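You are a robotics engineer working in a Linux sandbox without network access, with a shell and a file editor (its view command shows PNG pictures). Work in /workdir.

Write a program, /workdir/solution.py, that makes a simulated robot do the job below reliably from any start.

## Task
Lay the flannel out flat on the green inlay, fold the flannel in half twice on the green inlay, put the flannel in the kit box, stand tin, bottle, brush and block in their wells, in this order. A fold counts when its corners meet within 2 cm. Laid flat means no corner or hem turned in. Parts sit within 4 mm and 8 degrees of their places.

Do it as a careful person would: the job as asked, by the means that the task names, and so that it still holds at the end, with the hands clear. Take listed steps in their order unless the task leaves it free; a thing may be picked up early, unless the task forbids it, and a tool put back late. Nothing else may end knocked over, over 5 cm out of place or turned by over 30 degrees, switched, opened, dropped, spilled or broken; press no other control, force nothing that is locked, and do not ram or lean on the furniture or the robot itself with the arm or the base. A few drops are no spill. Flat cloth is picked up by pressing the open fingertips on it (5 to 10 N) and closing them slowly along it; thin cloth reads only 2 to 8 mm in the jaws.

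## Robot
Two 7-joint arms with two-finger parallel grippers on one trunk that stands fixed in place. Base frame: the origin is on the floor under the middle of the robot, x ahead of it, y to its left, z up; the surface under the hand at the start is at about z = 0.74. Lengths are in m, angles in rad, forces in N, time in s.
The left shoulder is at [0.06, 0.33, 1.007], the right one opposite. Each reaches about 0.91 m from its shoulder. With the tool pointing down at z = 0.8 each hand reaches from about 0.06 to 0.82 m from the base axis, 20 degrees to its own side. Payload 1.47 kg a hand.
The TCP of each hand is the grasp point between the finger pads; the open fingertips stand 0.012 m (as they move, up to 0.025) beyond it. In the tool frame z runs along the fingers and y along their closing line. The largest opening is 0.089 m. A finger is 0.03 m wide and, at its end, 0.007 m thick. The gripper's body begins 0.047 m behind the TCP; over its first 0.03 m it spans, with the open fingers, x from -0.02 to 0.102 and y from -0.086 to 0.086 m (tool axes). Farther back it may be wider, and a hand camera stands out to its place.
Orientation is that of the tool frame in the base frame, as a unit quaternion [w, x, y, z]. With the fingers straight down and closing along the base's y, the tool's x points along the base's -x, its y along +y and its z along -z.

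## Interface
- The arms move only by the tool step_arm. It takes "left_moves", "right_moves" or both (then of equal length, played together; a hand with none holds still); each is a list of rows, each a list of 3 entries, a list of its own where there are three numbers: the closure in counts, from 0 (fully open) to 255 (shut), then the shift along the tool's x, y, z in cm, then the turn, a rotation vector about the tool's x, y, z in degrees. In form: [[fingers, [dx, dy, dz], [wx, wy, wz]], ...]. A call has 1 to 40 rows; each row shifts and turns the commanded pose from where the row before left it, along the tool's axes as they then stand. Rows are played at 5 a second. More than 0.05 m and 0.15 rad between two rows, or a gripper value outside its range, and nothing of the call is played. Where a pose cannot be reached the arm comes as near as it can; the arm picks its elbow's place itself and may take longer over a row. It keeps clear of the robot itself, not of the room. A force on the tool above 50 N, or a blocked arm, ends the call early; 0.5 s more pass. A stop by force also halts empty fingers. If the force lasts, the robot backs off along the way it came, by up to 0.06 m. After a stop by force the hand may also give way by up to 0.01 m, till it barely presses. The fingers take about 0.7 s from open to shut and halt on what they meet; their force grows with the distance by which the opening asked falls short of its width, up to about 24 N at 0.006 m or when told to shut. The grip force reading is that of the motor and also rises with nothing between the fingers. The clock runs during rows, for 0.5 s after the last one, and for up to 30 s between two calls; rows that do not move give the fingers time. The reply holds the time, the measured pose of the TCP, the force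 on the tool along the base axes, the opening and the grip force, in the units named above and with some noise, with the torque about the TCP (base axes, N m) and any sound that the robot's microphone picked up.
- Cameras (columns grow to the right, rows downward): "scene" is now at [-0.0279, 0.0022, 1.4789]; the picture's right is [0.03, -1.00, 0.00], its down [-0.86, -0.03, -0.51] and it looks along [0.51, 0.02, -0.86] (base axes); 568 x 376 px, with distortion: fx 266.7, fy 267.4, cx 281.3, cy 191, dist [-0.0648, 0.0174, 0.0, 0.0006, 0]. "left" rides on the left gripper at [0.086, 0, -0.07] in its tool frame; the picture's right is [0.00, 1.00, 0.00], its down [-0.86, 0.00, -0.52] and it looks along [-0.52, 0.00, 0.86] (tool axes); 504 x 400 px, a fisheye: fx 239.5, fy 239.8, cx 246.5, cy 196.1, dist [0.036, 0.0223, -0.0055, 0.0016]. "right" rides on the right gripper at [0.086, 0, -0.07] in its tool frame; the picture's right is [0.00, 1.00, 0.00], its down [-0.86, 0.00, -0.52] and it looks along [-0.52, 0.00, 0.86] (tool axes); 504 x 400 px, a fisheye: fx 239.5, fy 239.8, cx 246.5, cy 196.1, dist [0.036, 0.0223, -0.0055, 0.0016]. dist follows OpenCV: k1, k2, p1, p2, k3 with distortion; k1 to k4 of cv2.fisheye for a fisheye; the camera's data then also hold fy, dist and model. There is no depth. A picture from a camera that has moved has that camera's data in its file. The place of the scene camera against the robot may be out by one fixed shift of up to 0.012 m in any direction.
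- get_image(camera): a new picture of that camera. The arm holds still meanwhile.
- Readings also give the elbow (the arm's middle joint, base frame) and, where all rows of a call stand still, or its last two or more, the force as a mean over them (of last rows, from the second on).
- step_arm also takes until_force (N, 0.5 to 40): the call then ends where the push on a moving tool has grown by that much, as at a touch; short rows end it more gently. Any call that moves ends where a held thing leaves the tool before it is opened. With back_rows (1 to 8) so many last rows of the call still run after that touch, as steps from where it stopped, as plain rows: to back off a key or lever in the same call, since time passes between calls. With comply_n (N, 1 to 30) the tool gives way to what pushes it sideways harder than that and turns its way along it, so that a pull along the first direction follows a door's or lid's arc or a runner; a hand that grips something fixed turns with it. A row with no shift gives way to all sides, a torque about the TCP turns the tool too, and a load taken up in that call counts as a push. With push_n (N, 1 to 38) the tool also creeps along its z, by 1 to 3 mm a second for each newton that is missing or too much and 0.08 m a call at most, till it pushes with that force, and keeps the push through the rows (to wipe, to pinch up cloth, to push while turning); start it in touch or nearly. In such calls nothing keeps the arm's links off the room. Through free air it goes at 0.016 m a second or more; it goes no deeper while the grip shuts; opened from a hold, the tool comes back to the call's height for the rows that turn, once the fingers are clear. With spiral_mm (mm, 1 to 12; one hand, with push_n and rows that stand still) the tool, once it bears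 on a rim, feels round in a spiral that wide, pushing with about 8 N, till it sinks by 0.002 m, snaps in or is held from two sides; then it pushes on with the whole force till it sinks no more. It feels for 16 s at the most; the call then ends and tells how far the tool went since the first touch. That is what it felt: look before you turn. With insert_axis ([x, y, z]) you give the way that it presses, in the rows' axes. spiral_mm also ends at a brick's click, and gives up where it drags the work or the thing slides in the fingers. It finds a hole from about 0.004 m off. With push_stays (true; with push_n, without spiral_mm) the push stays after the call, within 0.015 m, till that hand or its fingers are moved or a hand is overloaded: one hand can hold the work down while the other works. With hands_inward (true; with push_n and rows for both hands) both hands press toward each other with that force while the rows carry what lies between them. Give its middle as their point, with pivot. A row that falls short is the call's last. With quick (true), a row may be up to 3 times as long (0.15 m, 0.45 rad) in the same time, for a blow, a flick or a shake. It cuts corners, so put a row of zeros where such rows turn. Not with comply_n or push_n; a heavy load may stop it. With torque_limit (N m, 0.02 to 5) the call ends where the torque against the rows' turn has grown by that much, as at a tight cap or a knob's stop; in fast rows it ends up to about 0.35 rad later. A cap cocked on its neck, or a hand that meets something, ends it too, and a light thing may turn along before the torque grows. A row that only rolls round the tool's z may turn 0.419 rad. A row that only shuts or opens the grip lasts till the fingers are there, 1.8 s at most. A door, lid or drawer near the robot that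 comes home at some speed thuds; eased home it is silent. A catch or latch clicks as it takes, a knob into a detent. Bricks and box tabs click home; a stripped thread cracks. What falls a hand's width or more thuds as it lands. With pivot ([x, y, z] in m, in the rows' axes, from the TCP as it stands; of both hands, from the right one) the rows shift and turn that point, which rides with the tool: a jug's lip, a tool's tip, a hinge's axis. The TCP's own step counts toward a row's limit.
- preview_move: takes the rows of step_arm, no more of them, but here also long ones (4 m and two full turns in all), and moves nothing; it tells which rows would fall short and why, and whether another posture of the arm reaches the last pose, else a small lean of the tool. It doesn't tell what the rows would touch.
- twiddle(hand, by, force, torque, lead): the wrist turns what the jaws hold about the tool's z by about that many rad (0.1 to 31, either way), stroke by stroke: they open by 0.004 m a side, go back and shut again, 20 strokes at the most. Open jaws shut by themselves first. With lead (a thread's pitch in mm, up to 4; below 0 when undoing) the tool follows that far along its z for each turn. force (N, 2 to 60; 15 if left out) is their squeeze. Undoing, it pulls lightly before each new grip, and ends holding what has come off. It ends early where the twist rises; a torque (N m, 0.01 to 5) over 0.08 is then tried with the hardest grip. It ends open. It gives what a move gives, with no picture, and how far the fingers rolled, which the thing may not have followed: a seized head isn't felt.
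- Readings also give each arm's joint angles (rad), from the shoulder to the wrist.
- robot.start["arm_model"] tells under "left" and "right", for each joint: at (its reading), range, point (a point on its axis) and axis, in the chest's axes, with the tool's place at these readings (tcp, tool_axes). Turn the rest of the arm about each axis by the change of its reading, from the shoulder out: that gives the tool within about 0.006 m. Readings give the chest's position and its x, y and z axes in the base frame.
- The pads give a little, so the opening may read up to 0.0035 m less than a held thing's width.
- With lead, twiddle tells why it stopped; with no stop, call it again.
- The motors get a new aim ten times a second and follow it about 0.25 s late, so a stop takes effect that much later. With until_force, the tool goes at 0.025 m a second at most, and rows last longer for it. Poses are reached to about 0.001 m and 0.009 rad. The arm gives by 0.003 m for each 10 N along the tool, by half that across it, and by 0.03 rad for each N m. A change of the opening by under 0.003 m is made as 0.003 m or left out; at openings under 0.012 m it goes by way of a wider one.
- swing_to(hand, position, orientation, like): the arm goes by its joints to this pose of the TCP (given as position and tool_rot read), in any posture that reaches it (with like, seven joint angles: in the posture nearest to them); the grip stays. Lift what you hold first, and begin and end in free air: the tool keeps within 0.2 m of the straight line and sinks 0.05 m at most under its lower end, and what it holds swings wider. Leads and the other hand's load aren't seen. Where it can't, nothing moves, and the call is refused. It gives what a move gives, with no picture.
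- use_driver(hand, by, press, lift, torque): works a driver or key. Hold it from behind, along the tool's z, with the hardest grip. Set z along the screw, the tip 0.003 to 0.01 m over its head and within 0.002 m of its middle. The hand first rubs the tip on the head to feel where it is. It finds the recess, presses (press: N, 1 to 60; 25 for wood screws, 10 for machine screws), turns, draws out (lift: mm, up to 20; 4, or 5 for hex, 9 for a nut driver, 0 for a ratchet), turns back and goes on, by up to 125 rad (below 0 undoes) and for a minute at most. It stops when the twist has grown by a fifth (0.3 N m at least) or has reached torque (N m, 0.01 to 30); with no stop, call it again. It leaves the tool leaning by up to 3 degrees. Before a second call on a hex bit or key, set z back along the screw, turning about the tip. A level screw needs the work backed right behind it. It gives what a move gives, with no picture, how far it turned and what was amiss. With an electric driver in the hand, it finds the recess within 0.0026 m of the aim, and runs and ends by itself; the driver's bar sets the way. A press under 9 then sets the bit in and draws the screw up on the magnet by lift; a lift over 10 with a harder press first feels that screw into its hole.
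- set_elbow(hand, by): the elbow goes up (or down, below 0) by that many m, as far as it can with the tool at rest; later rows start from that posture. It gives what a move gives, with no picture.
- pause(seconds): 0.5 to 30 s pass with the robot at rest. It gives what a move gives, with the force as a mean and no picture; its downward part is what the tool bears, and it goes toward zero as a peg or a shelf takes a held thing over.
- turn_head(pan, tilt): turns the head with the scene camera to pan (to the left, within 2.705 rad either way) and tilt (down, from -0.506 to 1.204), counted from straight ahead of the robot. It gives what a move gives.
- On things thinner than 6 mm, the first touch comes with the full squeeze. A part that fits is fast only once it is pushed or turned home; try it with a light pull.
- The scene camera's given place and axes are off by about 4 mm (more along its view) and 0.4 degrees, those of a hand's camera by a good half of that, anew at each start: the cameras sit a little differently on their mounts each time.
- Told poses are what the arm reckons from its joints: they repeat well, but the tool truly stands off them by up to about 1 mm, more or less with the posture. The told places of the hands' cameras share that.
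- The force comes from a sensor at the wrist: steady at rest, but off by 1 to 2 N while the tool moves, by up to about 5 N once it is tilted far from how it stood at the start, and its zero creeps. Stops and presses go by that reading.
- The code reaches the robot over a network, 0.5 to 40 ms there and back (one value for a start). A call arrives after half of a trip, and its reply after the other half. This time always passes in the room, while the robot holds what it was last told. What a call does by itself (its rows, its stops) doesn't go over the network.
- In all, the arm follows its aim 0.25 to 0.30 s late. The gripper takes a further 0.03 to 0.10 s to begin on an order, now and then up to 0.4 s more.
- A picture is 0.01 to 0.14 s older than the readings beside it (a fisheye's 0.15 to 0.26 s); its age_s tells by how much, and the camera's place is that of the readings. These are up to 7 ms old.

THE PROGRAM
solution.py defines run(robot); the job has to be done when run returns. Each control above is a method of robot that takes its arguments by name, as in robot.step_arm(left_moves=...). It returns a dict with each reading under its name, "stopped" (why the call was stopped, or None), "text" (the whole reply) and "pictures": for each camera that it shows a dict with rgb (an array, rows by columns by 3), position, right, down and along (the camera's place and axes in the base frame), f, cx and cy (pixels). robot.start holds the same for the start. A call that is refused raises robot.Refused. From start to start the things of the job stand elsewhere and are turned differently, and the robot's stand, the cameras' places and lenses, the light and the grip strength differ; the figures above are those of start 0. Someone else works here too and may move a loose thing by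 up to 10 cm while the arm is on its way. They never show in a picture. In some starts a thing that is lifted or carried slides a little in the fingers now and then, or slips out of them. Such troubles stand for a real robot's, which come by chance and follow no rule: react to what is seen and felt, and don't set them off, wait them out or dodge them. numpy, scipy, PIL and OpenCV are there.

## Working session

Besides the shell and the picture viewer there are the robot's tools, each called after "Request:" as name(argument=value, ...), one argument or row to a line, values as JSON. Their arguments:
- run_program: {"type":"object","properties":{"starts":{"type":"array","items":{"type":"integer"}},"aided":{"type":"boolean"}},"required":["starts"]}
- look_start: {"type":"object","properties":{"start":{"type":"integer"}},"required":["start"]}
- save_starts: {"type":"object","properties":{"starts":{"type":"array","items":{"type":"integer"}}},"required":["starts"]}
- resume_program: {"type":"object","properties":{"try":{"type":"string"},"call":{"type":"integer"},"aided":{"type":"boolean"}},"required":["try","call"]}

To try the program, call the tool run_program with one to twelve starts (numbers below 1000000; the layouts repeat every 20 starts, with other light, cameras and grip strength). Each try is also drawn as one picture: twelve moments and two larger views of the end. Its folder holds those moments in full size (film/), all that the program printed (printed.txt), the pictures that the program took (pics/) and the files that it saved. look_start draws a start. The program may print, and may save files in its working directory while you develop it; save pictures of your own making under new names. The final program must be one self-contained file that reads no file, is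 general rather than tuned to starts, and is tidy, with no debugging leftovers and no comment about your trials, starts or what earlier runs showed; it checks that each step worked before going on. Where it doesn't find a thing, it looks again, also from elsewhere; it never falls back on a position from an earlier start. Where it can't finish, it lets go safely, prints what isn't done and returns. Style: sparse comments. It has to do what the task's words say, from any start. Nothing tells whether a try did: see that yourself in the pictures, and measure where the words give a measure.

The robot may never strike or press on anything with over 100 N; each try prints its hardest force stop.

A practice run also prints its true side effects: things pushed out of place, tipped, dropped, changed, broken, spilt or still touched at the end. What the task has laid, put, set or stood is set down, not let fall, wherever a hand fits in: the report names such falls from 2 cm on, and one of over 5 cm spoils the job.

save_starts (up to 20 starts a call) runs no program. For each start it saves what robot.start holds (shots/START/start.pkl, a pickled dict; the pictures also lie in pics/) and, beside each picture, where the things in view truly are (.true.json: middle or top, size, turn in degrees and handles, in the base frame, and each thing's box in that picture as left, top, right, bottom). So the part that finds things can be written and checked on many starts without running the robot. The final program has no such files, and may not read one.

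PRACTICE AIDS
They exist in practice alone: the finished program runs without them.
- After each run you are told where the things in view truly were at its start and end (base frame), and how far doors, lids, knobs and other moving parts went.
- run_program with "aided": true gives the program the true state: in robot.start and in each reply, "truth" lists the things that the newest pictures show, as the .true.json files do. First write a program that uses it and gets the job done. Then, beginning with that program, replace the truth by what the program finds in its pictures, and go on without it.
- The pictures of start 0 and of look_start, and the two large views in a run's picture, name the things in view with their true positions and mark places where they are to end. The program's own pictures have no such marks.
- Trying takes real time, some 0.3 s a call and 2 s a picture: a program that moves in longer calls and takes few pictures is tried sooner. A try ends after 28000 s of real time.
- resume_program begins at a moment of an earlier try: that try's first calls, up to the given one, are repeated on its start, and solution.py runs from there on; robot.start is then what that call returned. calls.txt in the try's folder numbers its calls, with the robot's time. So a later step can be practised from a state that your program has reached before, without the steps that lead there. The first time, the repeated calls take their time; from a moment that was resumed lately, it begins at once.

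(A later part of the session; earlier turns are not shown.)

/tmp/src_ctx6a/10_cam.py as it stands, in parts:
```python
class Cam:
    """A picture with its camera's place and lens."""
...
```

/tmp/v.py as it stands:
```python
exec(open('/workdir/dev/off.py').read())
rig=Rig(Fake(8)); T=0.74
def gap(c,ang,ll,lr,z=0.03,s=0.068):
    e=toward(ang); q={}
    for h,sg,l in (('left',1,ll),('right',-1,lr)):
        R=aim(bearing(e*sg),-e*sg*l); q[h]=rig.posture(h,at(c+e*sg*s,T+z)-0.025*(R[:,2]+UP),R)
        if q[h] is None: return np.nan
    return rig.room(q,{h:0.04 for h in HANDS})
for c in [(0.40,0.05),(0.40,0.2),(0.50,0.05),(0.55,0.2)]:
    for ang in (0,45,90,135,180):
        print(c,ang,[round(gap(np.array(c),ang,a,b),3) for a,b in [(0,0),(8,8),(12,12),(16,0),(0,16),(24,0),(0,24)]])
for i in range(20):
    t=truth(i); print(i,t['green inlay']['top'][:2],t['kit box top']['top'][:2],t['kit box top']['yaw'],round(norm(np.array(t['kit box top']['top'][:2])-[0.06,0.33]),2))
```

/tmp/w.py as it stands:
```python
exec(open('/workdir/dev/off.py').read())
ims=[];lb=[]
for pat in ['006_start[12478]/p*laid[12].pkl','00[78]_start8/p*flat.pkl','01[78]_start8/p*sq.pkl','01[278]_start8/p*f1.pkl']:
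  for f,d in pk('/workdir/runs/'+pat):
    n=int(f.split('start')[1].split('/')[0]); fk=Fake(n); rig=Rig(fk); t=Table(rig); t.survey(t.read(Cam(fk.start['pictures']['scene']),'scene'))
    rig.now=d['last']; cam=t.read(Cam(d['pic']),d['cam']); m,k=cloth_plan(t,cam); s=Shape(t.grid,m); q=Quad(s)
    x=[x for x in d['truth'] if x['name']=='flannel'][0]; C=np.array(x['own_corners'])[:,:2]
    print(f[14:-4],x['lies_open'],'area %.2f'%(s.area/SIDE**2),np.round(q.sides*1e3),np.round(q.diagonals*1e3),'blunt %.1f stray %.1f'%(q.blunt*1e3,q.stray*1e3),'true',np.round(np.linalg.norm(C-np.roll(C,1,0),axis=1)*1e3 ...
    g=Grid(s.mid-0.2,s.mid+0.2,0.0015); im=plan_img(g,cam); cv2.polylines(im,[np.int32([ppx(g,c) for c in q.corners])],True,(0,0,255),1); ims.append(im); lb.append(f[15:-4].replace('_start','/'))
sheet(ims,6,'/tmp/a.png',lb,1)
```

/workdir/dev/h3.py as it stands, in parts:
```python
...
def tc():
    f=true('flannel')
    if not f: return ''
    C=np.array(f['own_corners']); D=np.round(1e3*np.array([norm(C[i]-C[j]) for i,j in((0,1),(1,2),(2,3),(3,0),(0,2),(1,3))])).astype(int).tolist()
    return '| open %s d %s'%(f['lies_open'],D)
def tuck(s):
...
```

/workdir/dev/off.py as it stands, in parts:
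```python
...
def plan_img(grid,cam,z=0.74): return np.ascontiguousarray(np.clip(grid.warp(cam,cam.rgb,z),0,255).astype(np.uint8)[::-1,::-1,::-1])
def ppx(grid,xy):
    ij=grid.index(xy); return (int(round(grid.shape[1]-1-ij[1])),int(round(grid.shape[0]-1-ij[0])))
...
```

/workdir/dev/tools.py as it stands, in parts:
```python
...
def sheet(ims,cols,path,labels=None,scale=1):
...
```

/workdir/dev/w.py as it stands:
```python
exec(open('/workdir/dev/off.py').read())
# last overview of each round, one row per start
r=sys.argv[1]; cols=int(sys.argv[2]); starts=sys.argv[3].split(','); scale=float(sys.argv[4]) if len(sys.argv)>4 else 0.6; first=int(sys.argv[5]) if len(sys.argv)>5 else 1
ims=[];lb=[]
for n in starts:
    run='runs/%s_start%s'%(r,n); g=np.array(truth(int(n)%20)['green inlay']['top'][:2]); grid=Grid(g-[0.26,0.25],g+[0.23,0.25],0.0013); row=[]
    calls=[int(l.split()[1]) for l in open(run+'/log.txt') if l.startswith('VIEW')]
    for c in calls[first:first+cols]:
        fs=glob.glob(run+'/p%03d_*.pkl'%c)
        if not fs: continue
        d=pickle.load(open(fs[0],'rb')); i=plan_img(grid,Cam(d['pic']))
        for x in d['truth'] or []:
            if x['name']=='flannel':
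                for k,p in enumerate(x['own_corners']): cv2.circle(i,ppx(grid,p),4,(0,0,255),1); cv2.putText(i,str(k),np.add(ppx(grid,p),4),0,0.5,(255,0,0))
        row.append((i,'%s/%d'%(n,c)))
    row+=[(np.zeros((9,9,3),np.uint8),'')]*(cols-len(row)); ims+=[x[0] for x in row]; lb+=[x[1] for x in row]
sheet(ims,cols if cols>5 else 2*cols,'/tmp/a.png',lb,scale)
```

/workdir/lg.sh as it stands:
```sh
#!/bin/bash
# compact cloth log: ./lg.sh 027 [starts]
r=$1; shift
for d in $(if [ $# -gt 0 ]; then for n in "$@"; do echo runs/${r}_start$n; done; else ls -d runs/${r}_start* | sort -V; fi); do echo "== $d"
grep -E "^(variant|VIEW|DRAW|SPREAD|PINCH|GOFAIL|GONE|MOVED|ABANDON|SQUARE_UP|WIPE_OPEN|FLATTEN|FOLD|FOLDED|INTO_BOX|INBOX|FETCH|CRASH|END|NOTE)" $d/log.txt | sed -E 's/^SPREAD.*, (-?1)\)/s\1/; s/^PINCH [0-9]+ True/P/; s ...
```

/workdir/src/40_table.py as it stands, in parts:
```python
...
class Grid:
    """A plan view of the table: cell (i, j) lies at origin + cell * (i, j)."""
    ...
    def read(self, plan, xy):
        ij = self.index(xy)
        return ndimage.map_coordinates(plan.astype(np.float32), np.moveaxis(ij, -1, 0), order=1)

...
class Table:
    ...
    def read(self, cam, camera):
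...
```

```bash
cd /workdir; ./lg.sh 036 | cut -c1-190; python dev/w.py 036 8 0,1,2,3,4,5,6,7,8,9,10,11 0.47
```

```text
== runs/036_start0
variant 0.09 0.042 
 42 a.27 [189,251,362,47] [384,196] b82 s22 .26 d [106,181,232,60,287,56]  P [2] D P [2] 
 64 a.69 [333,170,301,263] [416,344] b16 s23 .67 d [302,249,291,140,424,237]  s1 P [16,23] 
 82 a.89 [281,299,298,284] [422,399] b9 s12 .86 d [300,292,310,290,437,406] tuck [16,10,8,10] SQ 
 94 a.99 [309,307,309,306] [445,426] b6 s5 .96 d [311,310,315,306,434,445] tuck [3,1,5,4] SQ 
 108 a1.01 [311,309,309,312] [445,432] b4 s5 .97 d [314,311,315,309,447,436] tuck [1,2,3,3] FLATTEN 108  P [2,2] FOLD 118 True 
 121 a.52 [314,159,316,156] [351,352] b5 s4 .51 d [317,5,316,5,321,312]  FOLDED 1 True P [4,4] FOLD 130 True 
 133 a.26 [155,156,159,154] [222,220] b1 s2 .26 d [7,9,7,6,8,4]  FOLDED 2 True INTO_BOX 145  
 148 a.25 [150,154,154,156] [217,217] b3 s2 .26 d [6,4,6,9,5,7]  FOLDED 2 True INBOX True [0.078,0.082] END 149 1051 
== runs/036_start1
variant 0.0 0.042 
 45 a.28 [232,189,319,31] [335,233] b39 s22 .26 d [106,170,206,128,275,79]  P [2] D P [2] 
 66 a.58 [276,296,90,383] [435,307] b2 s14 .57 d [191,297,270,292,439,102]  s-1 P [2,24] 
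 83 a.92 [297,316,292,287] [441,400] b7 s12 .89 d [304,311,300,287,445,405] tuck [0,5,12,9] SQ 
 97 a1.00 [307,310,311,307] [446,428] b6 s6 .97 d [311,312,308,310,434,444] tuck [0,0,2,5] SQ 
 111 a1.01 [312,311,309,311] [444,435] b3 s5 .98 d [312,312,311,313,447,436] tuck [2,1,2,3] FLATTEN 111  P [2,2] FOLD 120 True 
 123 a.51 [158,310,157,314] [351,348] b3 s2 .5 d [7,316,10,315,317,314]  FOLDED 1 True P [44,37] FOLD 133 True 
 136 a.26 [157,151,159,160] [222,221] b3 s5 .26 d [4,3,13,16,5,16]  FOLDED 2 True INTO_BOX 148  
 151 a.26 [171,153,144,158] [229,213] b3 s7 .26 d [12,7,7,11,6,6]  FOLDED 2 False INBOX False [0.099,0.083] END 152 1004 
== runs/036_start2
variant 0.09 0.034 
 40 a.28 [289,166,29,361] [374,177] b85 s31 .28 d [125,162,202,182,279,97]  P [2] D P [27] 
 62 a.69 [341,158,299,283] [430,332] b36 s26 .67 d [263,231,281,150,430,144]  SPREAD None P [2] D P [24] 
 84 a.61 [355,107,310,281] [424,319] b11 s9 .6 d [281,305,198,280,435,116]  s1 P [2,24] 
 101 a.85 [266,272,311,299] [429,379] b15 s16 .83 d [281,285,296,292,431,383] tuck [8,22,5,17] WIPE  
 114 a.83 [283,244,303,301] [411,386] b15 s12 .81 d [249,291,296,290,418,376] tuck [10,13,5,22] s-1 P [2,2] 
 128 a.82 [269,327,281,262] [428,373] b18 s16 .8 d [305,287,213,273,424,324] tuck [17,7,15,51] s1 P [2,27] 
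 145 a.84 [279,268,304,297] [435,373] b32 s24 .81 d [289,261,253,262,424,320] tuck [2,30,8,64] WIPE  
 157 a.89 [300,297,300,278] [433,397] b14 s11 .87 d [302,291,255,272,425,362] tuck [2,11,6,37] WIPE  
 170 a.91 [303,301,311,278] [440,403] b21 s16 .88 d [299,295,256,267,429,356] tuck [4,6,9,49] SQ 
 184 a.91 [303,306,280,296] [430,407] b25 s17 .88 d [300,298,258,267,410,382] tuck [7,4,4,51] SQ END 191 1093 
== runs/036_start3
variant 0.0 0.034 
 41 a.29 [250,172,36,296] [309,193] b47 s27 .28 d [90,179,232,162,269,141]  P [19] D P [19] 
 62 a.54 [367,74,300,299] [433,281] b11 s10 .52 d [293,294,301,218,427,75]  s1 P [19,24] 
 79 a.51 [299,284,245,181] [421,238] b7 s6 .5 d [292,270,279,222,416,70]  s1 P [16,24] 
 96 a.53 [307,294,190,224] [410,247] b12 s9 .52 d [299,270,274,225,409,75]  s1 P [24,32] 
 112 a.50 [256,291,139,272] [395,259] b18 s17 .48 d [281,257,245,223,402,67]  s1 P [24,24] 
 130 a.82 [313,284,272,251] [407,383] b11 s20 .78 d [269,263,309,302,420,385] tuck [11,2,8,24] P [19] D P [27] 
 151 a.32 [428,151,471,961] [490,573] b469 s11 .32 d [301,121,169,257,418,52]  P [27] DRAW 156 False ABANDON 159 
 162 a.31 [358,154,297,138] [435,240] b23 s12 .31 d [296,127,174,252,422,52]  P [27] DRAW 167 False ABANDON 170 
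 173 a.31 [368,137,251,188] [437,210] b33 s12 .31 d [298,126,173,253,422,53]  P [16] D P [19] 
 193 a.65 [301,232,329,172] [396,349] b18 s11 .62 d [302,79,273,172,254,345]  s1 P [19,19] END 209 1516 
== runs/036_start4
variant 0.09 0.042 
 45 a.28 [297,130,81,385] [397,174] b114 s26 .27 d [105,153,190,82,258,56]  P [19] D P [19] 
 67 a.79 [299,256,288,268] [398,388] b32 s23 .76 d [260,187,288,230,386,294] tuck [2,69,22,37] s1 P [19,25] 
 84 a.80 [267,299,241,301] [392,394] b9 s10 .77 d [225,250,231,310,380,339] tuck [6,57,13,5] s-1 P [28,19] 
 98 a.76 [302,237,302,242] [380,390] b9 s12 .74 d [203,250,231,306,364,337] tuck [2,48,25,6] s-1 P [15,25] 
 112 a.86 [291,314,295,262] [421,398] b43 s30 .83 d [253,253,278,300,425,332] tuck [82,11,26,15] WIPE  
 121 a.86 [301,305,288,265] [418,401] b45 s31 .83 d [252,251,278,300,425,329] tuck [88,6,27,14] WIPE  
 130 a.91 [315,310,293,273] [427,414] b45 s31 .87 d [254,247,282,309,424,339] tuck [89,11,29,7] SQ 
 141 a.94 [296,295,310,303] [438,414] b37 s25 .9 d [252,250,294,305,412,361] tuck [80,12,3,8] SQ 
 152 a.96 [302,306,305,310] [440,425] b37 s26 .93 d [259,253,306,315,438,352] tuck [77,4,4,3] SQ 
 163 a.98 [313,313,304,309] [429,447] b44 s30 .95 d [259,256,308,314,432,364] tuck [85,4,2,5] SQ END 172 925 
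== runs/036_start5
variant 0.0 0.042 
 43 a.30 [215,249,357,37] [381,216] b66 s22 .3 d [112,199,247,71,305,47]  P [2] D P [2] 
 64 a.58 [275,307,82,380] [431,313] b8 s22 .56 d [216,286,268,303,445,89]  s-1 P [2,2] 
 77 a.88 [304,274,288,294] [431,389] b5 s12 .85 d [276,290,295,290,440,371] tuck [31,3,12,7] SQ 
 88 a.88 [276,303,287,291] [435,381] b6 s16 .84 d [288,298,304,294,406,431] tuck [19,8,5,17] SQ 
 97 a.94 [298,301,304,294] [440,405] b4 s12 .91 d [296,301,312,305,451,407] tuck [11,8,6,3] SQ 
 106 a1.00 [311,313,307,303] [446,426] b8 s9 .96 d [307,301,314,311,436,435] tuck [12,7,3,3] SQ 
 115 a1.00 [303,311,312,309] [442,431] b4 s9 .96 d [308,304,315,311,449,426] tuck [8,7,4,1] FLATTEN 115  P [2,2] FOLD 124 True 
 127 a.51 [158,310,155,317] [351,349] b1 s4 .5 d [19,299,8,315,313,301]  FOLDED 1 True P [28,28] FOLD 147 True 
 150 a.27 [160,153,169,161] [223,231] b12 s10 .26 d [25,15,38,32,15,39]  FOLDED 2 True INTO_BOX 162  
 165 a.30 [152,213,207,143] [287,209] b48 s26 .3 d [115,17,108,9,113,110]  INBOX False [0.101,0.125] END 166 1166 
== runs/036_start6
variant 0.09 0.034 
 40 a.30 [203,235,326,47] [348,215] b53 s19 .29 d [112,192,244,64,294,57]  P [23] D P [23] 
 62 a.59 [390,79,310,283] [437,318] b24 s19 .57 d [297,253,300,222,449,78]  s1 P [2,23] 
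 75 a.87 [326,282,245,320] [396,428] b18 s14 .83 d [304,164,290,310,364,381] tuck [2,42,83,7] s1 P [23,2] 
 88 a.87 [317,260,262,324] [390,426] b16 s30 .84 d [300,202,305,310,395,390] tuck [1,24,57,14] s1 P [31,23] 
 102 a.74 [243,242,303,297] [410,349] b17 s14 .72 d [279,143,285,308,322,377] tuck [18,21,90,14] s-1 P [2,23] 
 116 a.76 [249,257,284,293] [397,366] b11 s13 .74 d [241,232,296,284,394,343] tuck [18,13,13,3] P [2] D P [2] 
 138 a.63 [292,247,231,231] [381,321] b22 s18 .61 d [182,250,228,293,393,269]  s-1 P [31,23] 
 151 a.59 [289,215,192,267] [337,335] b14 s12 .58 d [224,224,194,270,357,285]  s-1 P [27,27] 
 165 a.70 [301,231,255,262] [392,348] b22 s21 .68 d [246,255,210,275,377,318] tuck [24,29,17,17] s-1 P [27,16] 
 179 a.70 [284,272,233,249] [371,361] b9 s15 .68 d [227,240,238,270,370,316] tuck [31,50,28,25] s-1 P [2,2] END 191 1531 
== runs/036_start7
variant 0.0 0.034 
 42 a.26 [217,188,300,45] [327,216] b34 s15 .25 d [111,156,188,113,267,69]  P [19] D P [42] 
 63 a.34 [355,180,15,437] [449,178] b35 s18 .34 d [170,275,272,139,409,76]  P [23] D P [19] 
 83 a.61 [318,332,120,346] [461,286] b25 s17 .58 d [283,206,293,281,434,92]  s-1 P [19,23] 
 99 a.97 [304,315,305,305] [438,430] b15 s11 .95 d [304,298,290,277,441,383] tuck [12,0,36,3] WIPE  
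 113 a.98 [308,314,309,304] [441,432] b17 s13 .96 d [305,299,288,281,442,385] tuck [11,0,36,4] WIPE  
 127 a.98 [305,314,307,302] [437,432] b13 s9 .95 d [306,300,290,285,441,392] tuck [11,1,28,3] s1 P [27,15] 
 143 a.97 [302,312,302,312] [433,436] b20 s14 .94 d [306,300,294,279,438,394] tuck [6,6,37,3] WIPE  
 156 a.98 [301,308,306,315] [434,437] b17 s12 .95 d [309,301,289,280,438,394] tuck [6,4,35,3] WIPE  
 168 a.98 [302,310,306,314] [433,438] b18 s13 .95 d [309,301,289,280,438,394] tuck [6,4,37,3] s-1 P [15,23] 
 186 a.89 [299,306,271,293] [426,401] b13 s13 .86 d [313,292,276,267,430,379] tuck [10,3,21,3] SQ END 195 1060 
== runs/036_start8
variant 0.09 0.042 
 43 a.31 [220,306,387,19] [374,217] b94 s29 .3 d [103,163,248,105,263,103]  P [2] D P [28] 
 65 a.68 [349,143,307,281] [434,328] b11 s19 .66 d [297,257,282,156,429,161]  s1 P [16,24] 
 83 a.95 [299,303,310,294] [437,415] b5 s12 .92 d [303,296,312,306,445,415] tuck [12,5,2,0] SQ 
 95 a1.01 [314,309,311,313] [439,443] b4 s5 .99 d [314,311,316,314,446,442] tuck [3,0,4,2] FLATTEN 95  P [2,2] FOLD 104 True 
 107 a.52 [156,321,161,310] [357,349] b9 s9 .52 d [315,13,316,29,307,323]  FOLDED 1 True P [28,32] FOLD 121 True 
 124 a.26 [158,151,160,169] [224,227] b12 s10 .26 d [19,29,35,29,11,15]  FOLDED 2 True INTO_BOX 136  
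 139 a.26 [156,146,155,176] [222,225] b13 s10 .26 d [16,18,28,29,5,18]  FOLDED 2 False INBOX False [0.081,0.09] END 140 1046 
== runs/036_start9
variant 0.0 0.042 
 42 a.32 [248,224,316,22] [326,254] b39 s28 .29 d [93,179,213,101,269,57]  P [2] D P [2] 
 63 a.51 [291,300,30,417] [437,301] b8 s8 .49 d [253,293,273,297,437,46]  s-1 P [2,2] 
 77 a.75 [255,301,272,252] [381,381] b20 s17 .72 d [245,224,288,230,390,302] tuck [56,28,29,28] s1 P [23,23] 
 94 a.78 [294,258,248,287] [377,389] b14 s33 .74 d [297,252,280,182,369,349] tuck [27,30,14,61] s1 P [2,2] 
 111 a.76 [285,285,252,259] [382,381] b19 s14 .73 d [275,276,290,157,346,354] tuck [27,2,11,76] s-1 P [2,13] GOFAIL 119 [2,07] ABANDON 123 
 129 a.68 [245,259,261,252] [353,366] b22 s16 .65 d [274,241,285,162,341,343]  P [2] D P [29] 
 149 a.62 [328,134,310,255] [408,325] b17 s20 .59 d [219,268,123,303,197,388]  s-1 P [16,2] 
 162 a.70 [390,183,193,346] [395,349] b35 s17 .66 d [312,256,82,216,177,336]  s1 P [16,23] 
 178 a.96 [299,301,306,310] [442,417] b22 s15 .92 d [298,302,294,304,426,421] tuck [10,14,8,18] WIPE  
 191 a.95 [298,299,306,311] [440,418] b21 s14 .92 d [298,302,294,303,426,420] tuck [10,14,7,16] WIPE  END 198 1220 
== runs/036_start10
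variant 0.09 0.034 
 45 a.30 [210,255,370,36] [389,214] b80 s23 .29 d [107,192,242,70,298,56]  P [2] D P [32] 
 67 a.34 [337,188,11,430] [439,187] b26 s22 .33 d [170,260,282,132,412,50]  P [24] D P [2] 
 89 a.60 [306,309,124,344] [453,284] b34 s25 .57 d [285,161,246,259,406,87]  SPREAD None P [24] D P [69] 
 111 a.68 [307,225,287,218] [369,371] b23 s24 .65 d [289,176,285,159,381,275]  s1 P [2,24] 
 128 a.90 [299,287,294,295] [413,419] b14 s13 .86 d [282,243,294,300,411,376] tuck [12,33,20,9] WIPE  
 140 a.91 [298,292,295,298] [415,421] b18 s14 .87 d [280,239,294,299,412,370] tuck [9,43,20,8] WIPE  
 152 a.92 [299,298,294,301] [419,424] b25 s18 .88 d [280,239,293,297,413,367] tuck [6,50,20,7] s-1 P [24,2] 
 166 a.92 [280,308,313,295] [431,414] b27 s20 .89 d [288,248,285,303,425,366] tuck [5,51,6,2] WIPE  
 175 a.95 [316,294,290,309] [429,426] b23 s16 .91 d [284,253,290,308,424,375] tuck [2,51,3,0] WIPE  
 184 a.52 [345,171,141,312] [377,269] b46 s18 .5 d [84,188,292,271,270,232]  s-1 P [24,8] END 195 1391 
== runs/036_start11
variant 0.0 0.034 
 53 a.32 [238,234,322,32] [340,244] b43 s21 .31 d [106,181,220,87,274,40]  P [25] D P [21] 
 74 a.64 [333,151,268,280] [404,320] b10 s14 .62 d [260,270,287,125,411,176]  s1 P [15,25] 
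 92 a.85 [315,303,229,301] [403,406] b15 s25 .82 d [301,211,281,284,379,380] tuck [5,29,69,19] s-1 P [21,21] 
 110 a.82 [313,262,256,291] [424,365] b14 s29 .78 d [287,262,300,257,420,361] tuck [31,3,45,14] s1 P [15,29] 
 128 a.83 [290,265,308,274] [424,381] b29 s22 .79 d [278,302,282,190,342,392] tuck [8,24,77,14] s-1 P [15,21] 
 141 a.91 [294,308,284,294] [423,411] b7 s20 .87 d [299,285,297,302,418,419] tuck [8,7,22,11] SQ 
 155 a.97 [311,306,309,296] [453,410] b7 s7 .94 d [306,298,299,308,410,446] tuck [5,2,3,10] SQ 
 166 a.96 [292,305,305,306] [432,422] b2 s9 .92 d [309,305,303,306,441,424] tuck [0,2,2,10] SQ 
 181 a1.00 [314,296,313,317] [447,429] b6 s7 .96 d [313,309,302,312,433,441] tuck [3,2,3,8] SQ 
 193 a.97 [293,307,310,309] [432,431] b4 s9 .93 d [312,308,303,308,441,430] tuck [1,2,0,10] FLATTEN 193  P [21,21] FOLD 202 True 
 205 a.50 [161,317,146,315] [350,352] b9 s7 .49 d [9,309,31,298,300,308]  FOLDED 1 True PINCH 228 False [0.0467,21] ABANDON 232 FOLD 232 False 
 238 a.45 [157,264,158,280] [318,311] b11 s11 .44 d [8,254,52,262,245,269]  FOLDED 2 False END 239 1344 
```

View /tmp/a.png

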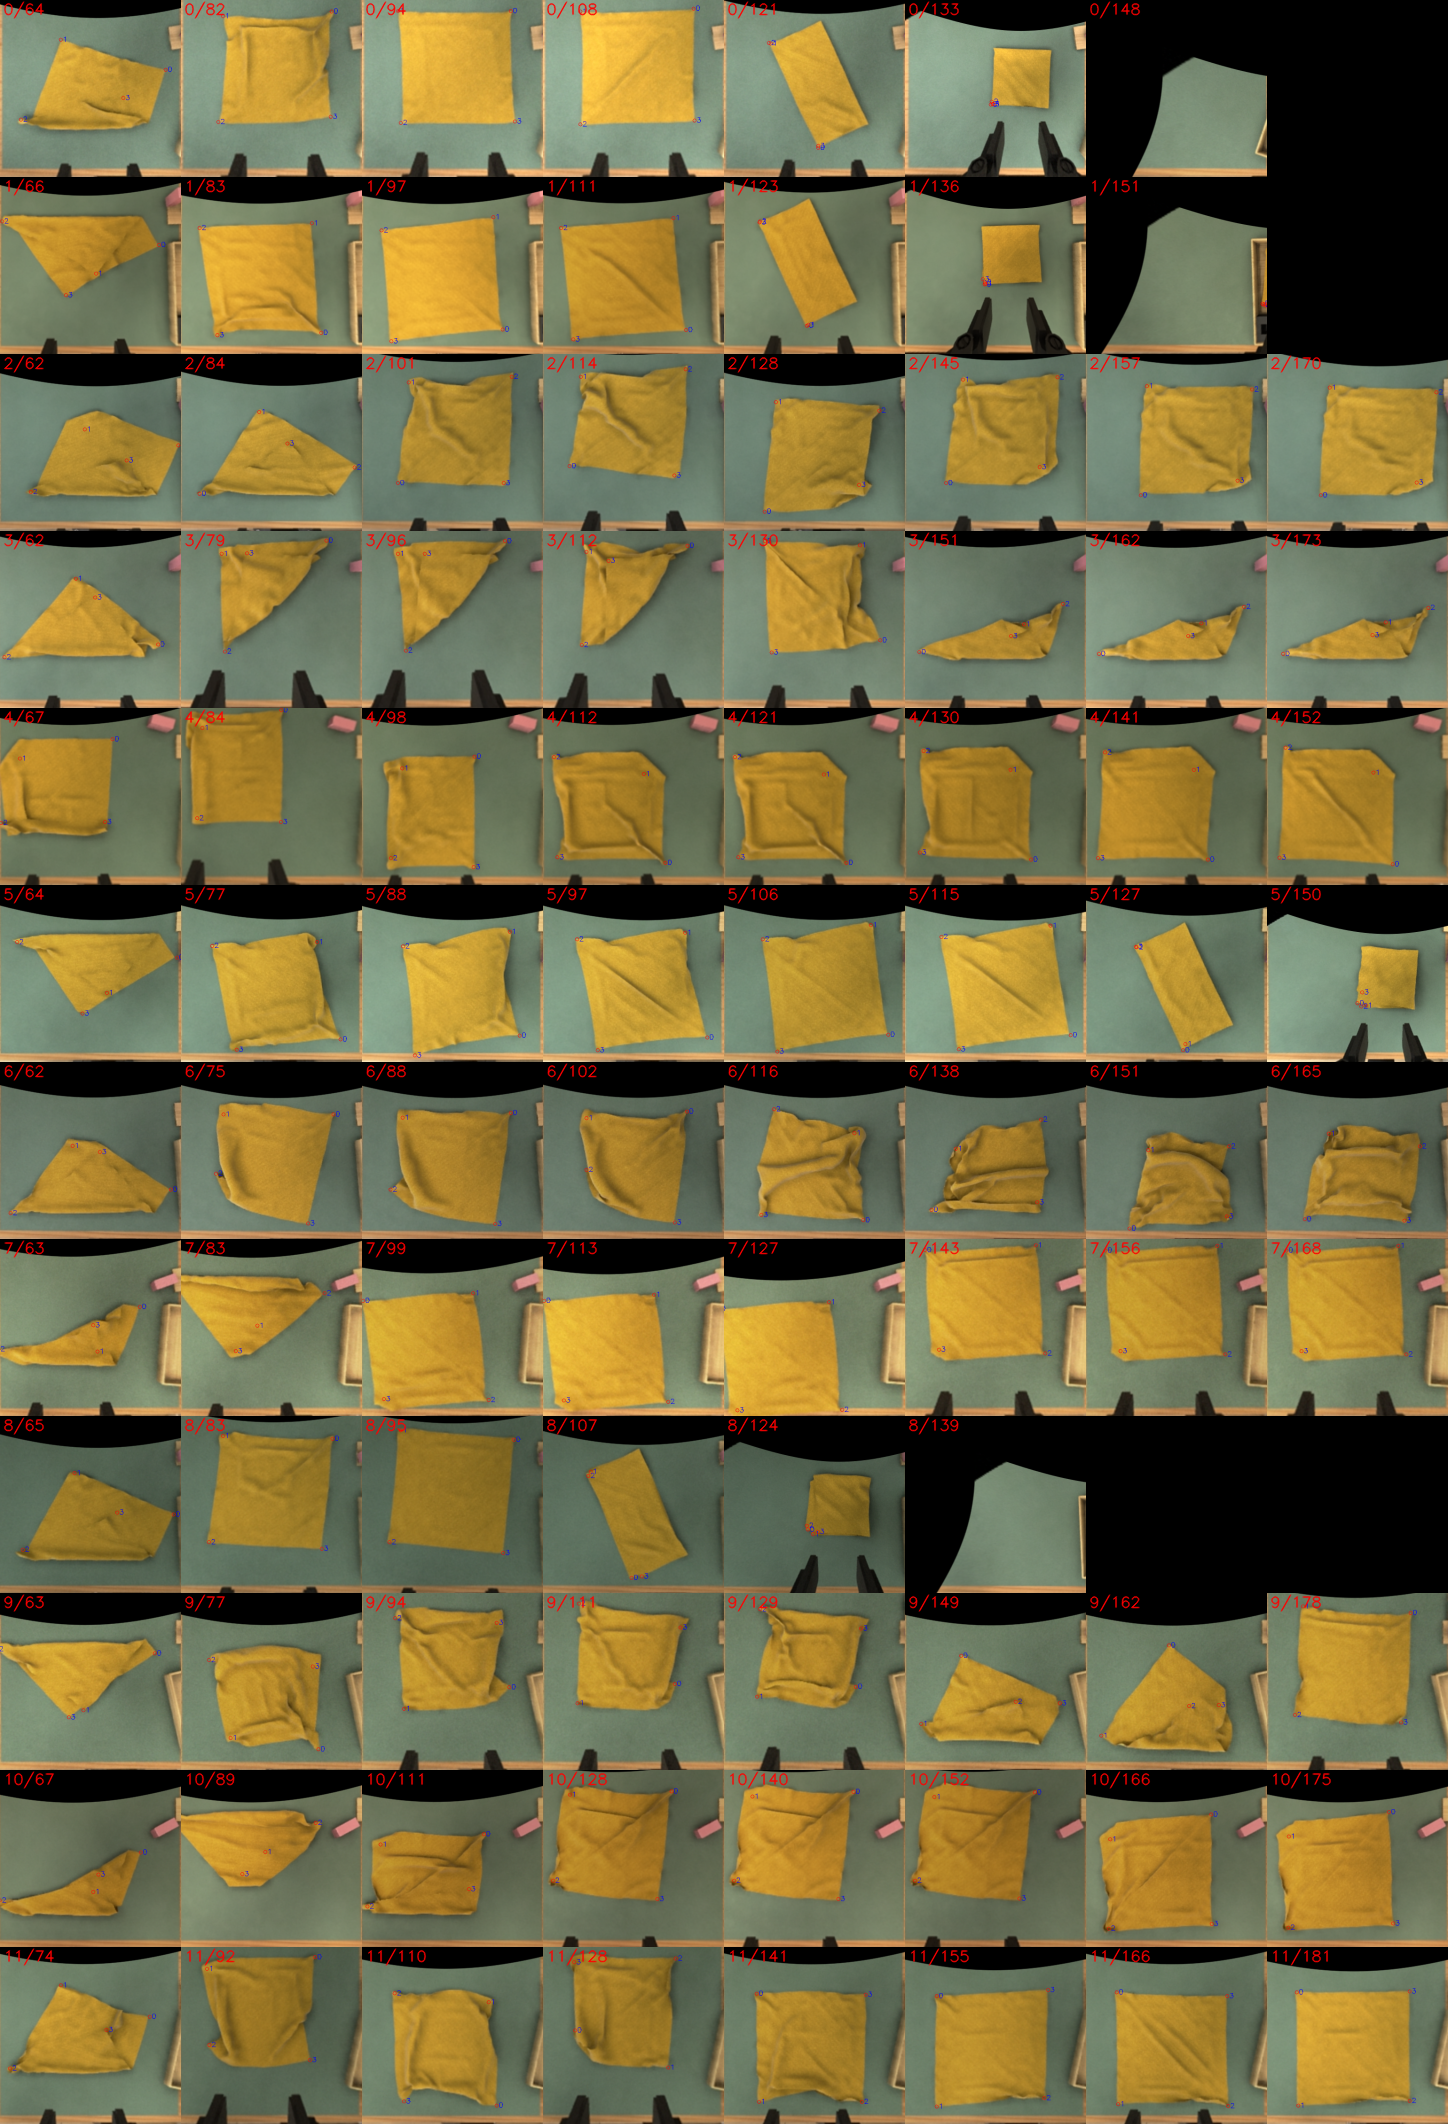

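```bash
cd /workdir && sed -n '/^VIEW 175/,/^VIEW 184/p' runs/036_start10/log.txt | cut -c1-200; echo; sed -n '/^FLATTEN/,/^FOLDED 2/p' runs/036_start8/log.txt | cut -c1-200; cat dev/v.py; python dev/k.py 036 1
```

```text
VIEW 175 area 0.95 sides [316, 294, 290, 309] diag [429, 426] blunt 23 stray 16 | open 0.91 d [284, 253, 290, 308, 424, 375] tuck FR,FL,NL,NR [2, 51, 3, 0]
# 176 step_arm  t=341.5 (1)   r [0.4201, -0.2404, 0.9902] F[0.2, -0.4, -0.1] w0.0407/0.1
# 177 step_arm  t=344.4 (3)   l [0.5594, 0.3215, 0.8578] F[-0.1, -0.1, -0.2] w0.014/0.1
# 178 get_image left t=None (1)  
# 179 step_arm  t=345.7 (2)   l [0.5595, 0.3225, 0.7688] F[-0.5, 0.0, -0.2] w0.014/0.0
# 180 step_arm  t=348.5 (10)   l [0.5804, 0.3485, 0.7551] F[-0.8, -0.8, 3.1] w0.0816/0.4
# 181 step_arm  t=349.4 (4)   l [0.5792, 0.3482, 0.843] F[-0.5, 0.0, -0.2] w0.0804/0.0
WIPE_OPEN 181 
# 182 step_arm  t=350.6 (4)   r [0.4201, -0.2402, 0.9902] F[0.3, -0.5, 0.0] w0.0407/0.1
# 183 step_arm  t=353.6 (8)   l [0.3971, 0.1981, 1.0752] F[0.0, 0.0, -0.3] w0.04/0.0
# 184 get_image left t=None (2)  
VIEW 184 area 0.52 sides [345, 171, 141, 312] diag [377, 269] blunt 46 stray 18 | open 0.5 d [84, 188, 292, 271, 270, 232] 

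FLATTEN 95 
# 96 step_arm  t=173.0 (4)   l [0.5535, 0.3445, 0.8602] F[0.0, -0.3, -0.1] w0.0408/0.1 r [0.5234, 0.0572, 0.8567] F[0.1, -0.1, 0.0] w0.0412/0.0
# 97 get_image left t=None (1)  
# 98 get_image right t=None (2)  
# 99 step_arm  t=174.9 (3)   l [0.5519, 0.3428, 0.7681] F[0.0, 0.1, -0.1] w0.0408/0.2 r [0.5235, 0.059, 0.7683] F[0.2, -0.3, 0.3] w0.0412/0.0
# 100 step_arm  t=182.4 (35)   l [0.5547, 0.3433, 0.7664] F[0.2, -0.6, 9.3] w0.0044/4.3 r [0.5234, 0.0609, 0.766] F[-1.7, -0.2, 8.9] w0.0044/3.9
# 101 step_arm  t=183.8 (7)   l [0.5501, 0.3437, 0.7973] F[-0.1, -0.1, -0.1] w0.002/28.1 r [0.5239, 0.0559, 0.7971] F[-0.2, -0.2, -0.1] w0.002/28.0
   SHORT {'left': 0.006, 'right': 0.006} ["left joints allow a turn about the tool's z of: [5.236, -2.269]", "right joints allow a turn about the tool's z of: [4.363, -2.793]"] [0.044, 0.332, -0.073, 
PINCH 101 True [0.002, 0.002]
# 102 step_arm  t=188.3 (27)   l [0.5354, 0.4054, 0.9404] F[0.2, -0.1, -0.3] w0.002/28.1 r [0.2733, 0.2831, 0.941] F[-0.1, 0.1, -0.2] w0.002/28.1
# 103 step_arm  t=192.2 (25)   l [0.6367, 0.1808, 0.7722] F[-0.5, -0.5, -0.1] w0.002/27.6 r [0.3762, 0.0587, 0.7719] F[0.2, -0.1, 0.0] w0.002/27.8
# 104 step_arm  t=194.2 (6)   l [0.6456, 0.1627, 0.8721] F[-0.5, -0.5, -0.2] w0.022/0.1 r [0.3845, 0.0415, 0.8719] F[0.0, 0.0, -0.2] w0.022/0.2
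FOLD 104 True
# 105 step_arm  t=195.9 (2)   r [0.4203, -0.1898, 0.9883] F[-0.1, -0.1, 0.1] w0.0408/0.0
# 106 step_arm  t=197.9 (3)   l [0.4075, 0.1815, 1.0762] F[0.2, -0.2, 0.0] w0.04/0.0
# 107 get_image left t=None (2)  
VIEW 107 area 0.52 sides [156, 321, 161, 310] diag [357, 349] blunt 9 stray 9 | open 0.52 d [315, 13, 316, 29, 307, 323] 
FOLDED 1 True
# 108 step_arm  t=200.7 (3)   l [0.4469, 0.2517, 0.8608] F[0.7, 0.2, 0.2] w0.04/0.0 r [0.495, 0.1349, 0.8609] F[-0.1, -0.2, 0.0] w0.0408/0.2
# 109 get_image left t=None (2)  
# 110 get_image right t=None (2)  
# 111 step_arm  t=202.3 (3)   l [0.4461, 0.2517, 0.7713] F[1.2, -0.1, 0.0] w0.04/0.1 r [0.494, 0.1352, 0.7712] F[0.0, 0.0, 0.1] w0.0408/0.0
# 112 step_arm  t=209.9 (32)   l [0.4504, 0.2502, 0.769] F[2.2, 0.0, 10.6] w0.0076/14.3 r [0.4945, 0.1395, 0.7689] F[-0.6, 0.0, 9.5] w0.0048/7.8
# 113 step_arm  t=211.3 (10)   l [0.4435, 0.2511, 0.7992] F[1.9, -2.3, 0.0] w0.0024/27.3 r [0.4921, 0.1337, 0.7993] F[-0.8, 2.3, -0.2] w0.0032/3.0
   SHORT {'left': 0.007, 'right': 0.007} ["left joints allow a turn about the tool's z of: [4.712, -1.396]", "right joints allow a turn about the tool's z of: [1.396, -5.585]"] [0.084, 0.023, 0.068, 2
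# 114 step_arm  t=212.5 (9)   l [0.447, 0.2513, 0.7735] F[2.1, -3.3, 3.5] w0.0024/27.8
# 115 step_arm  t=216.2 (18)   l [0.4476, 0.2511, 0.7672] F[1.8, 0.2, 3.6] w0.046/0.0
# 116 step_arm  t=217.6 (6)   l [0.4454, 0.2509, 0.7686] F[1.0, -0.1, 3.8] w0.0396/0.4
# 117 step_arm  t=220.8 (14)   l [0.4462, 0.2504, 0.7682] F[-1.1, 0.4, 10.0] w0.0032/27.9
# 118 step_arm  t=222.2 (8)   l [0.4458, 0.2515, 0.8019] F[1.2, -0.4, -0.2] w0.0028/27.9
   SHORT {'left': 0.004} ["left joints allow a turn about the tool's z of: [4.712, -1.396]"] [0.101, 0.017, 0.052, 2.606, 0.525, 0.443, 1.641]
PINCH 118 True [0.0028, 0.0032]
# 119 step_arm  t=225.8 (25)   l [0.3201, 0.1945, 0.9429] F[0.9, -0.1, 0.0] w0.0028/27.5 r [0.3205, 0.0676, 0.9433] F[0.1, 0.6, 0.1] w0.0032/3.8
# 120 step_arm  t=229.6 (26)   l [0.5603, 0.1942, 0.7759] F[0.5, 0.1, 0.9] w0.0028/27.3 r [0.5596, 0.069, 0.7759] F[-0.2, 0.2, 2.0] w0.0036/4.8
# 121 step_arm  t=231.5 (7)   l [0.5603, 0.1943, 0.8764] F[0.9, 0.2, 0.1] w0.022/0.1 r [0.5588, 0.0688, 0.8754] F[0.3, 0.3, -0.1] w0.022/0.0
FOLD 121 True
# 122 step_arm  t=233.5 (2)   r [0.4205, -0.1895, 0.9885] F[0.0, -0.1, 0.0] w0.0404/0.0
# 123 step_arm  t=236.4 (3)   l [0.4319, 0.1315, 0.9165] F[0.3, -0.5, 0.0] w0.0412/0.2
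# 124 get_image left t=None (2)  
VIEW 124 area 0.26 sides [158, 151, 160, 169] diag [224, 227] blunt 12 stray 10 | open 0.26 d [19, 29, 35, 29, 11, 15] 
FOLDED 2 True
exec(open('/workdir/dev/off.py').read())
pat,cols,scale=sys.argv[1],int(sys.argv[2]),float(sys.argv[3]); skip=sys.argv[4].split(',') if len(sys.argv)>4 else ['close','hover']
L=[(f,d) for f,d in pk('runs/'+pat+'/p*.pkl') if not any(f.endswith('_'+s+'.pkl') for s in skip)]
def im(f,d):
    if f.endswith('over.pkl'):
        n=int(f.split('start')[1].split('/')[0]); g=np.array(truth(n%20)['green inlay']['top'][:2]); grid=Grid(g-[0.27,0.27],g+[0.22,0.27],0.0013); i=plan_img(grid,Cam(d['pic']))
        for x in d['truth'] or []:
            if x['name']=='flannel':
                for k,p in enumerate(x['own_corners']): cv2.circle(i,ppx(grid,p),4,(0,0,255),1); cv2.putText(i,str(k),np.add(ppx(grid,p),4),0,0.4,(255,0,0))
        return i
    return d['pic']['rgb'][20:,40:460,::-1] if d['cam']!='scene' else cv2.resize(d['pic']['rgb'][10:310,60:390,::-1],(420,380),interpolation=cv2.INTER_CUBIC)
sheet([np.ascontiguousarray(im(f,d)) for f,d in L],cols,'/tmp/a.png',[f[5:8]+f.split('/')[-1][:-4] for f,d in L],scale)
```

View /tmp/a.png

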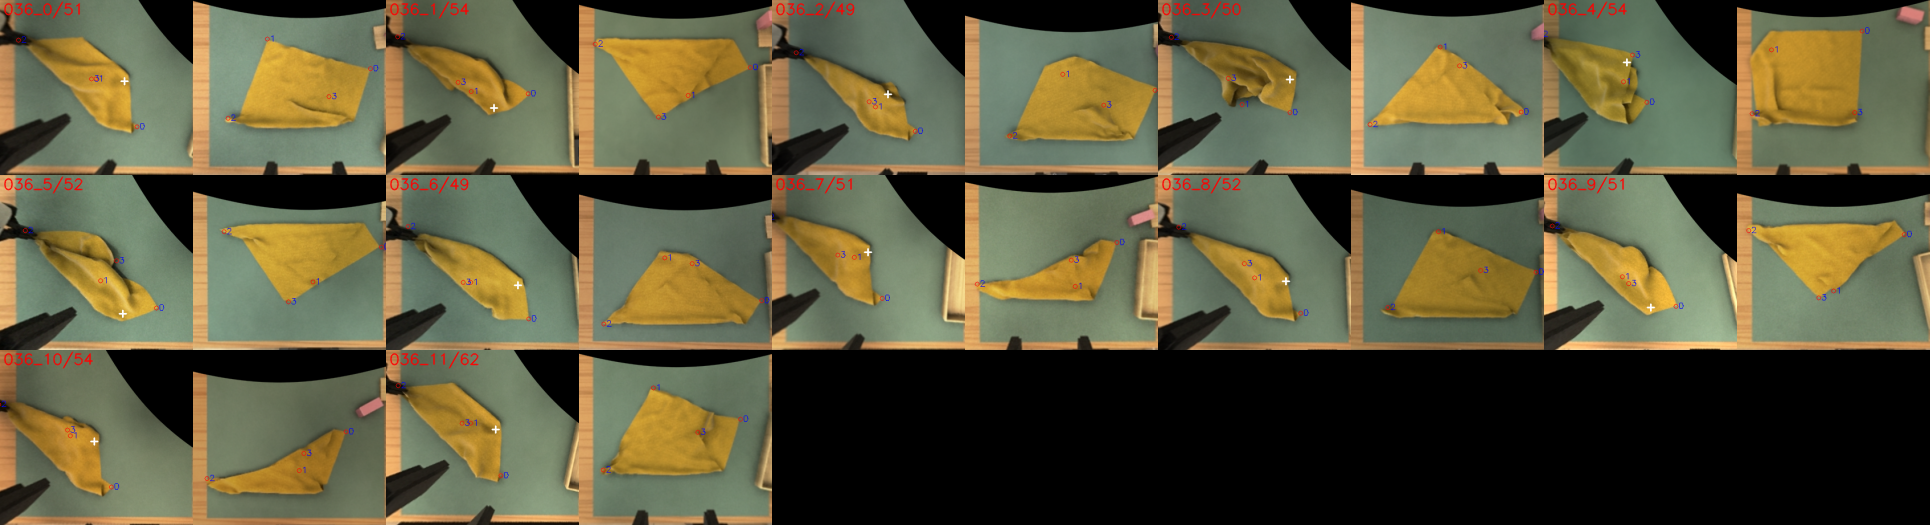

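```bash
cd /workdir && cat > /tmp/p.py <<'E'
exec(open('/workdir/dev/off.py').read())
ims=[];lb=[]
for n,cs in((8,(107,109,124,139)),(11,(205,207,238)),(5,(127,150,165)),(1,(136,151))):
    for c in cs:
        f=glob.glob('runs/036_start%d/p%03d_*'%(n,c))
        if not f: print(n,c); continue
        d=pickle.load(open(f[0],'rb')); fl=[x for x in d['truth'] if x['name']=='flannel'][0]; g=np.array(fl['centre'][:2]); r=0.19 if fl['lies_open']>0.4 else 0.125
        grid=Grid(g-r,g+r,r/230); i=plan_img(grid,Cam(d['pic']),0.745); i=np.clip((i.astype(float)-np.median(i[200:260,200:260],axis=(0,1)))*2.2+150,0,255).astype(np.uint8)
        for k,p in enumerate(fl['own_corners']): cv2.circle(i,ppx(grid,p),3,(0,0,255),1); cv2.putText(i,'%d:%d'%(k,(p[2]-.74)*1e3),np.add(ppx(grid,p),(4,12*k-12)),0,0.4,(255,0,0))
        ims.append(i); lb.append('%d/%d'%(n,c))
sheet(ims,4,'/tmp/a.png',lb,1)
E
python /tmp/p.py
```

```text
(no output)
```

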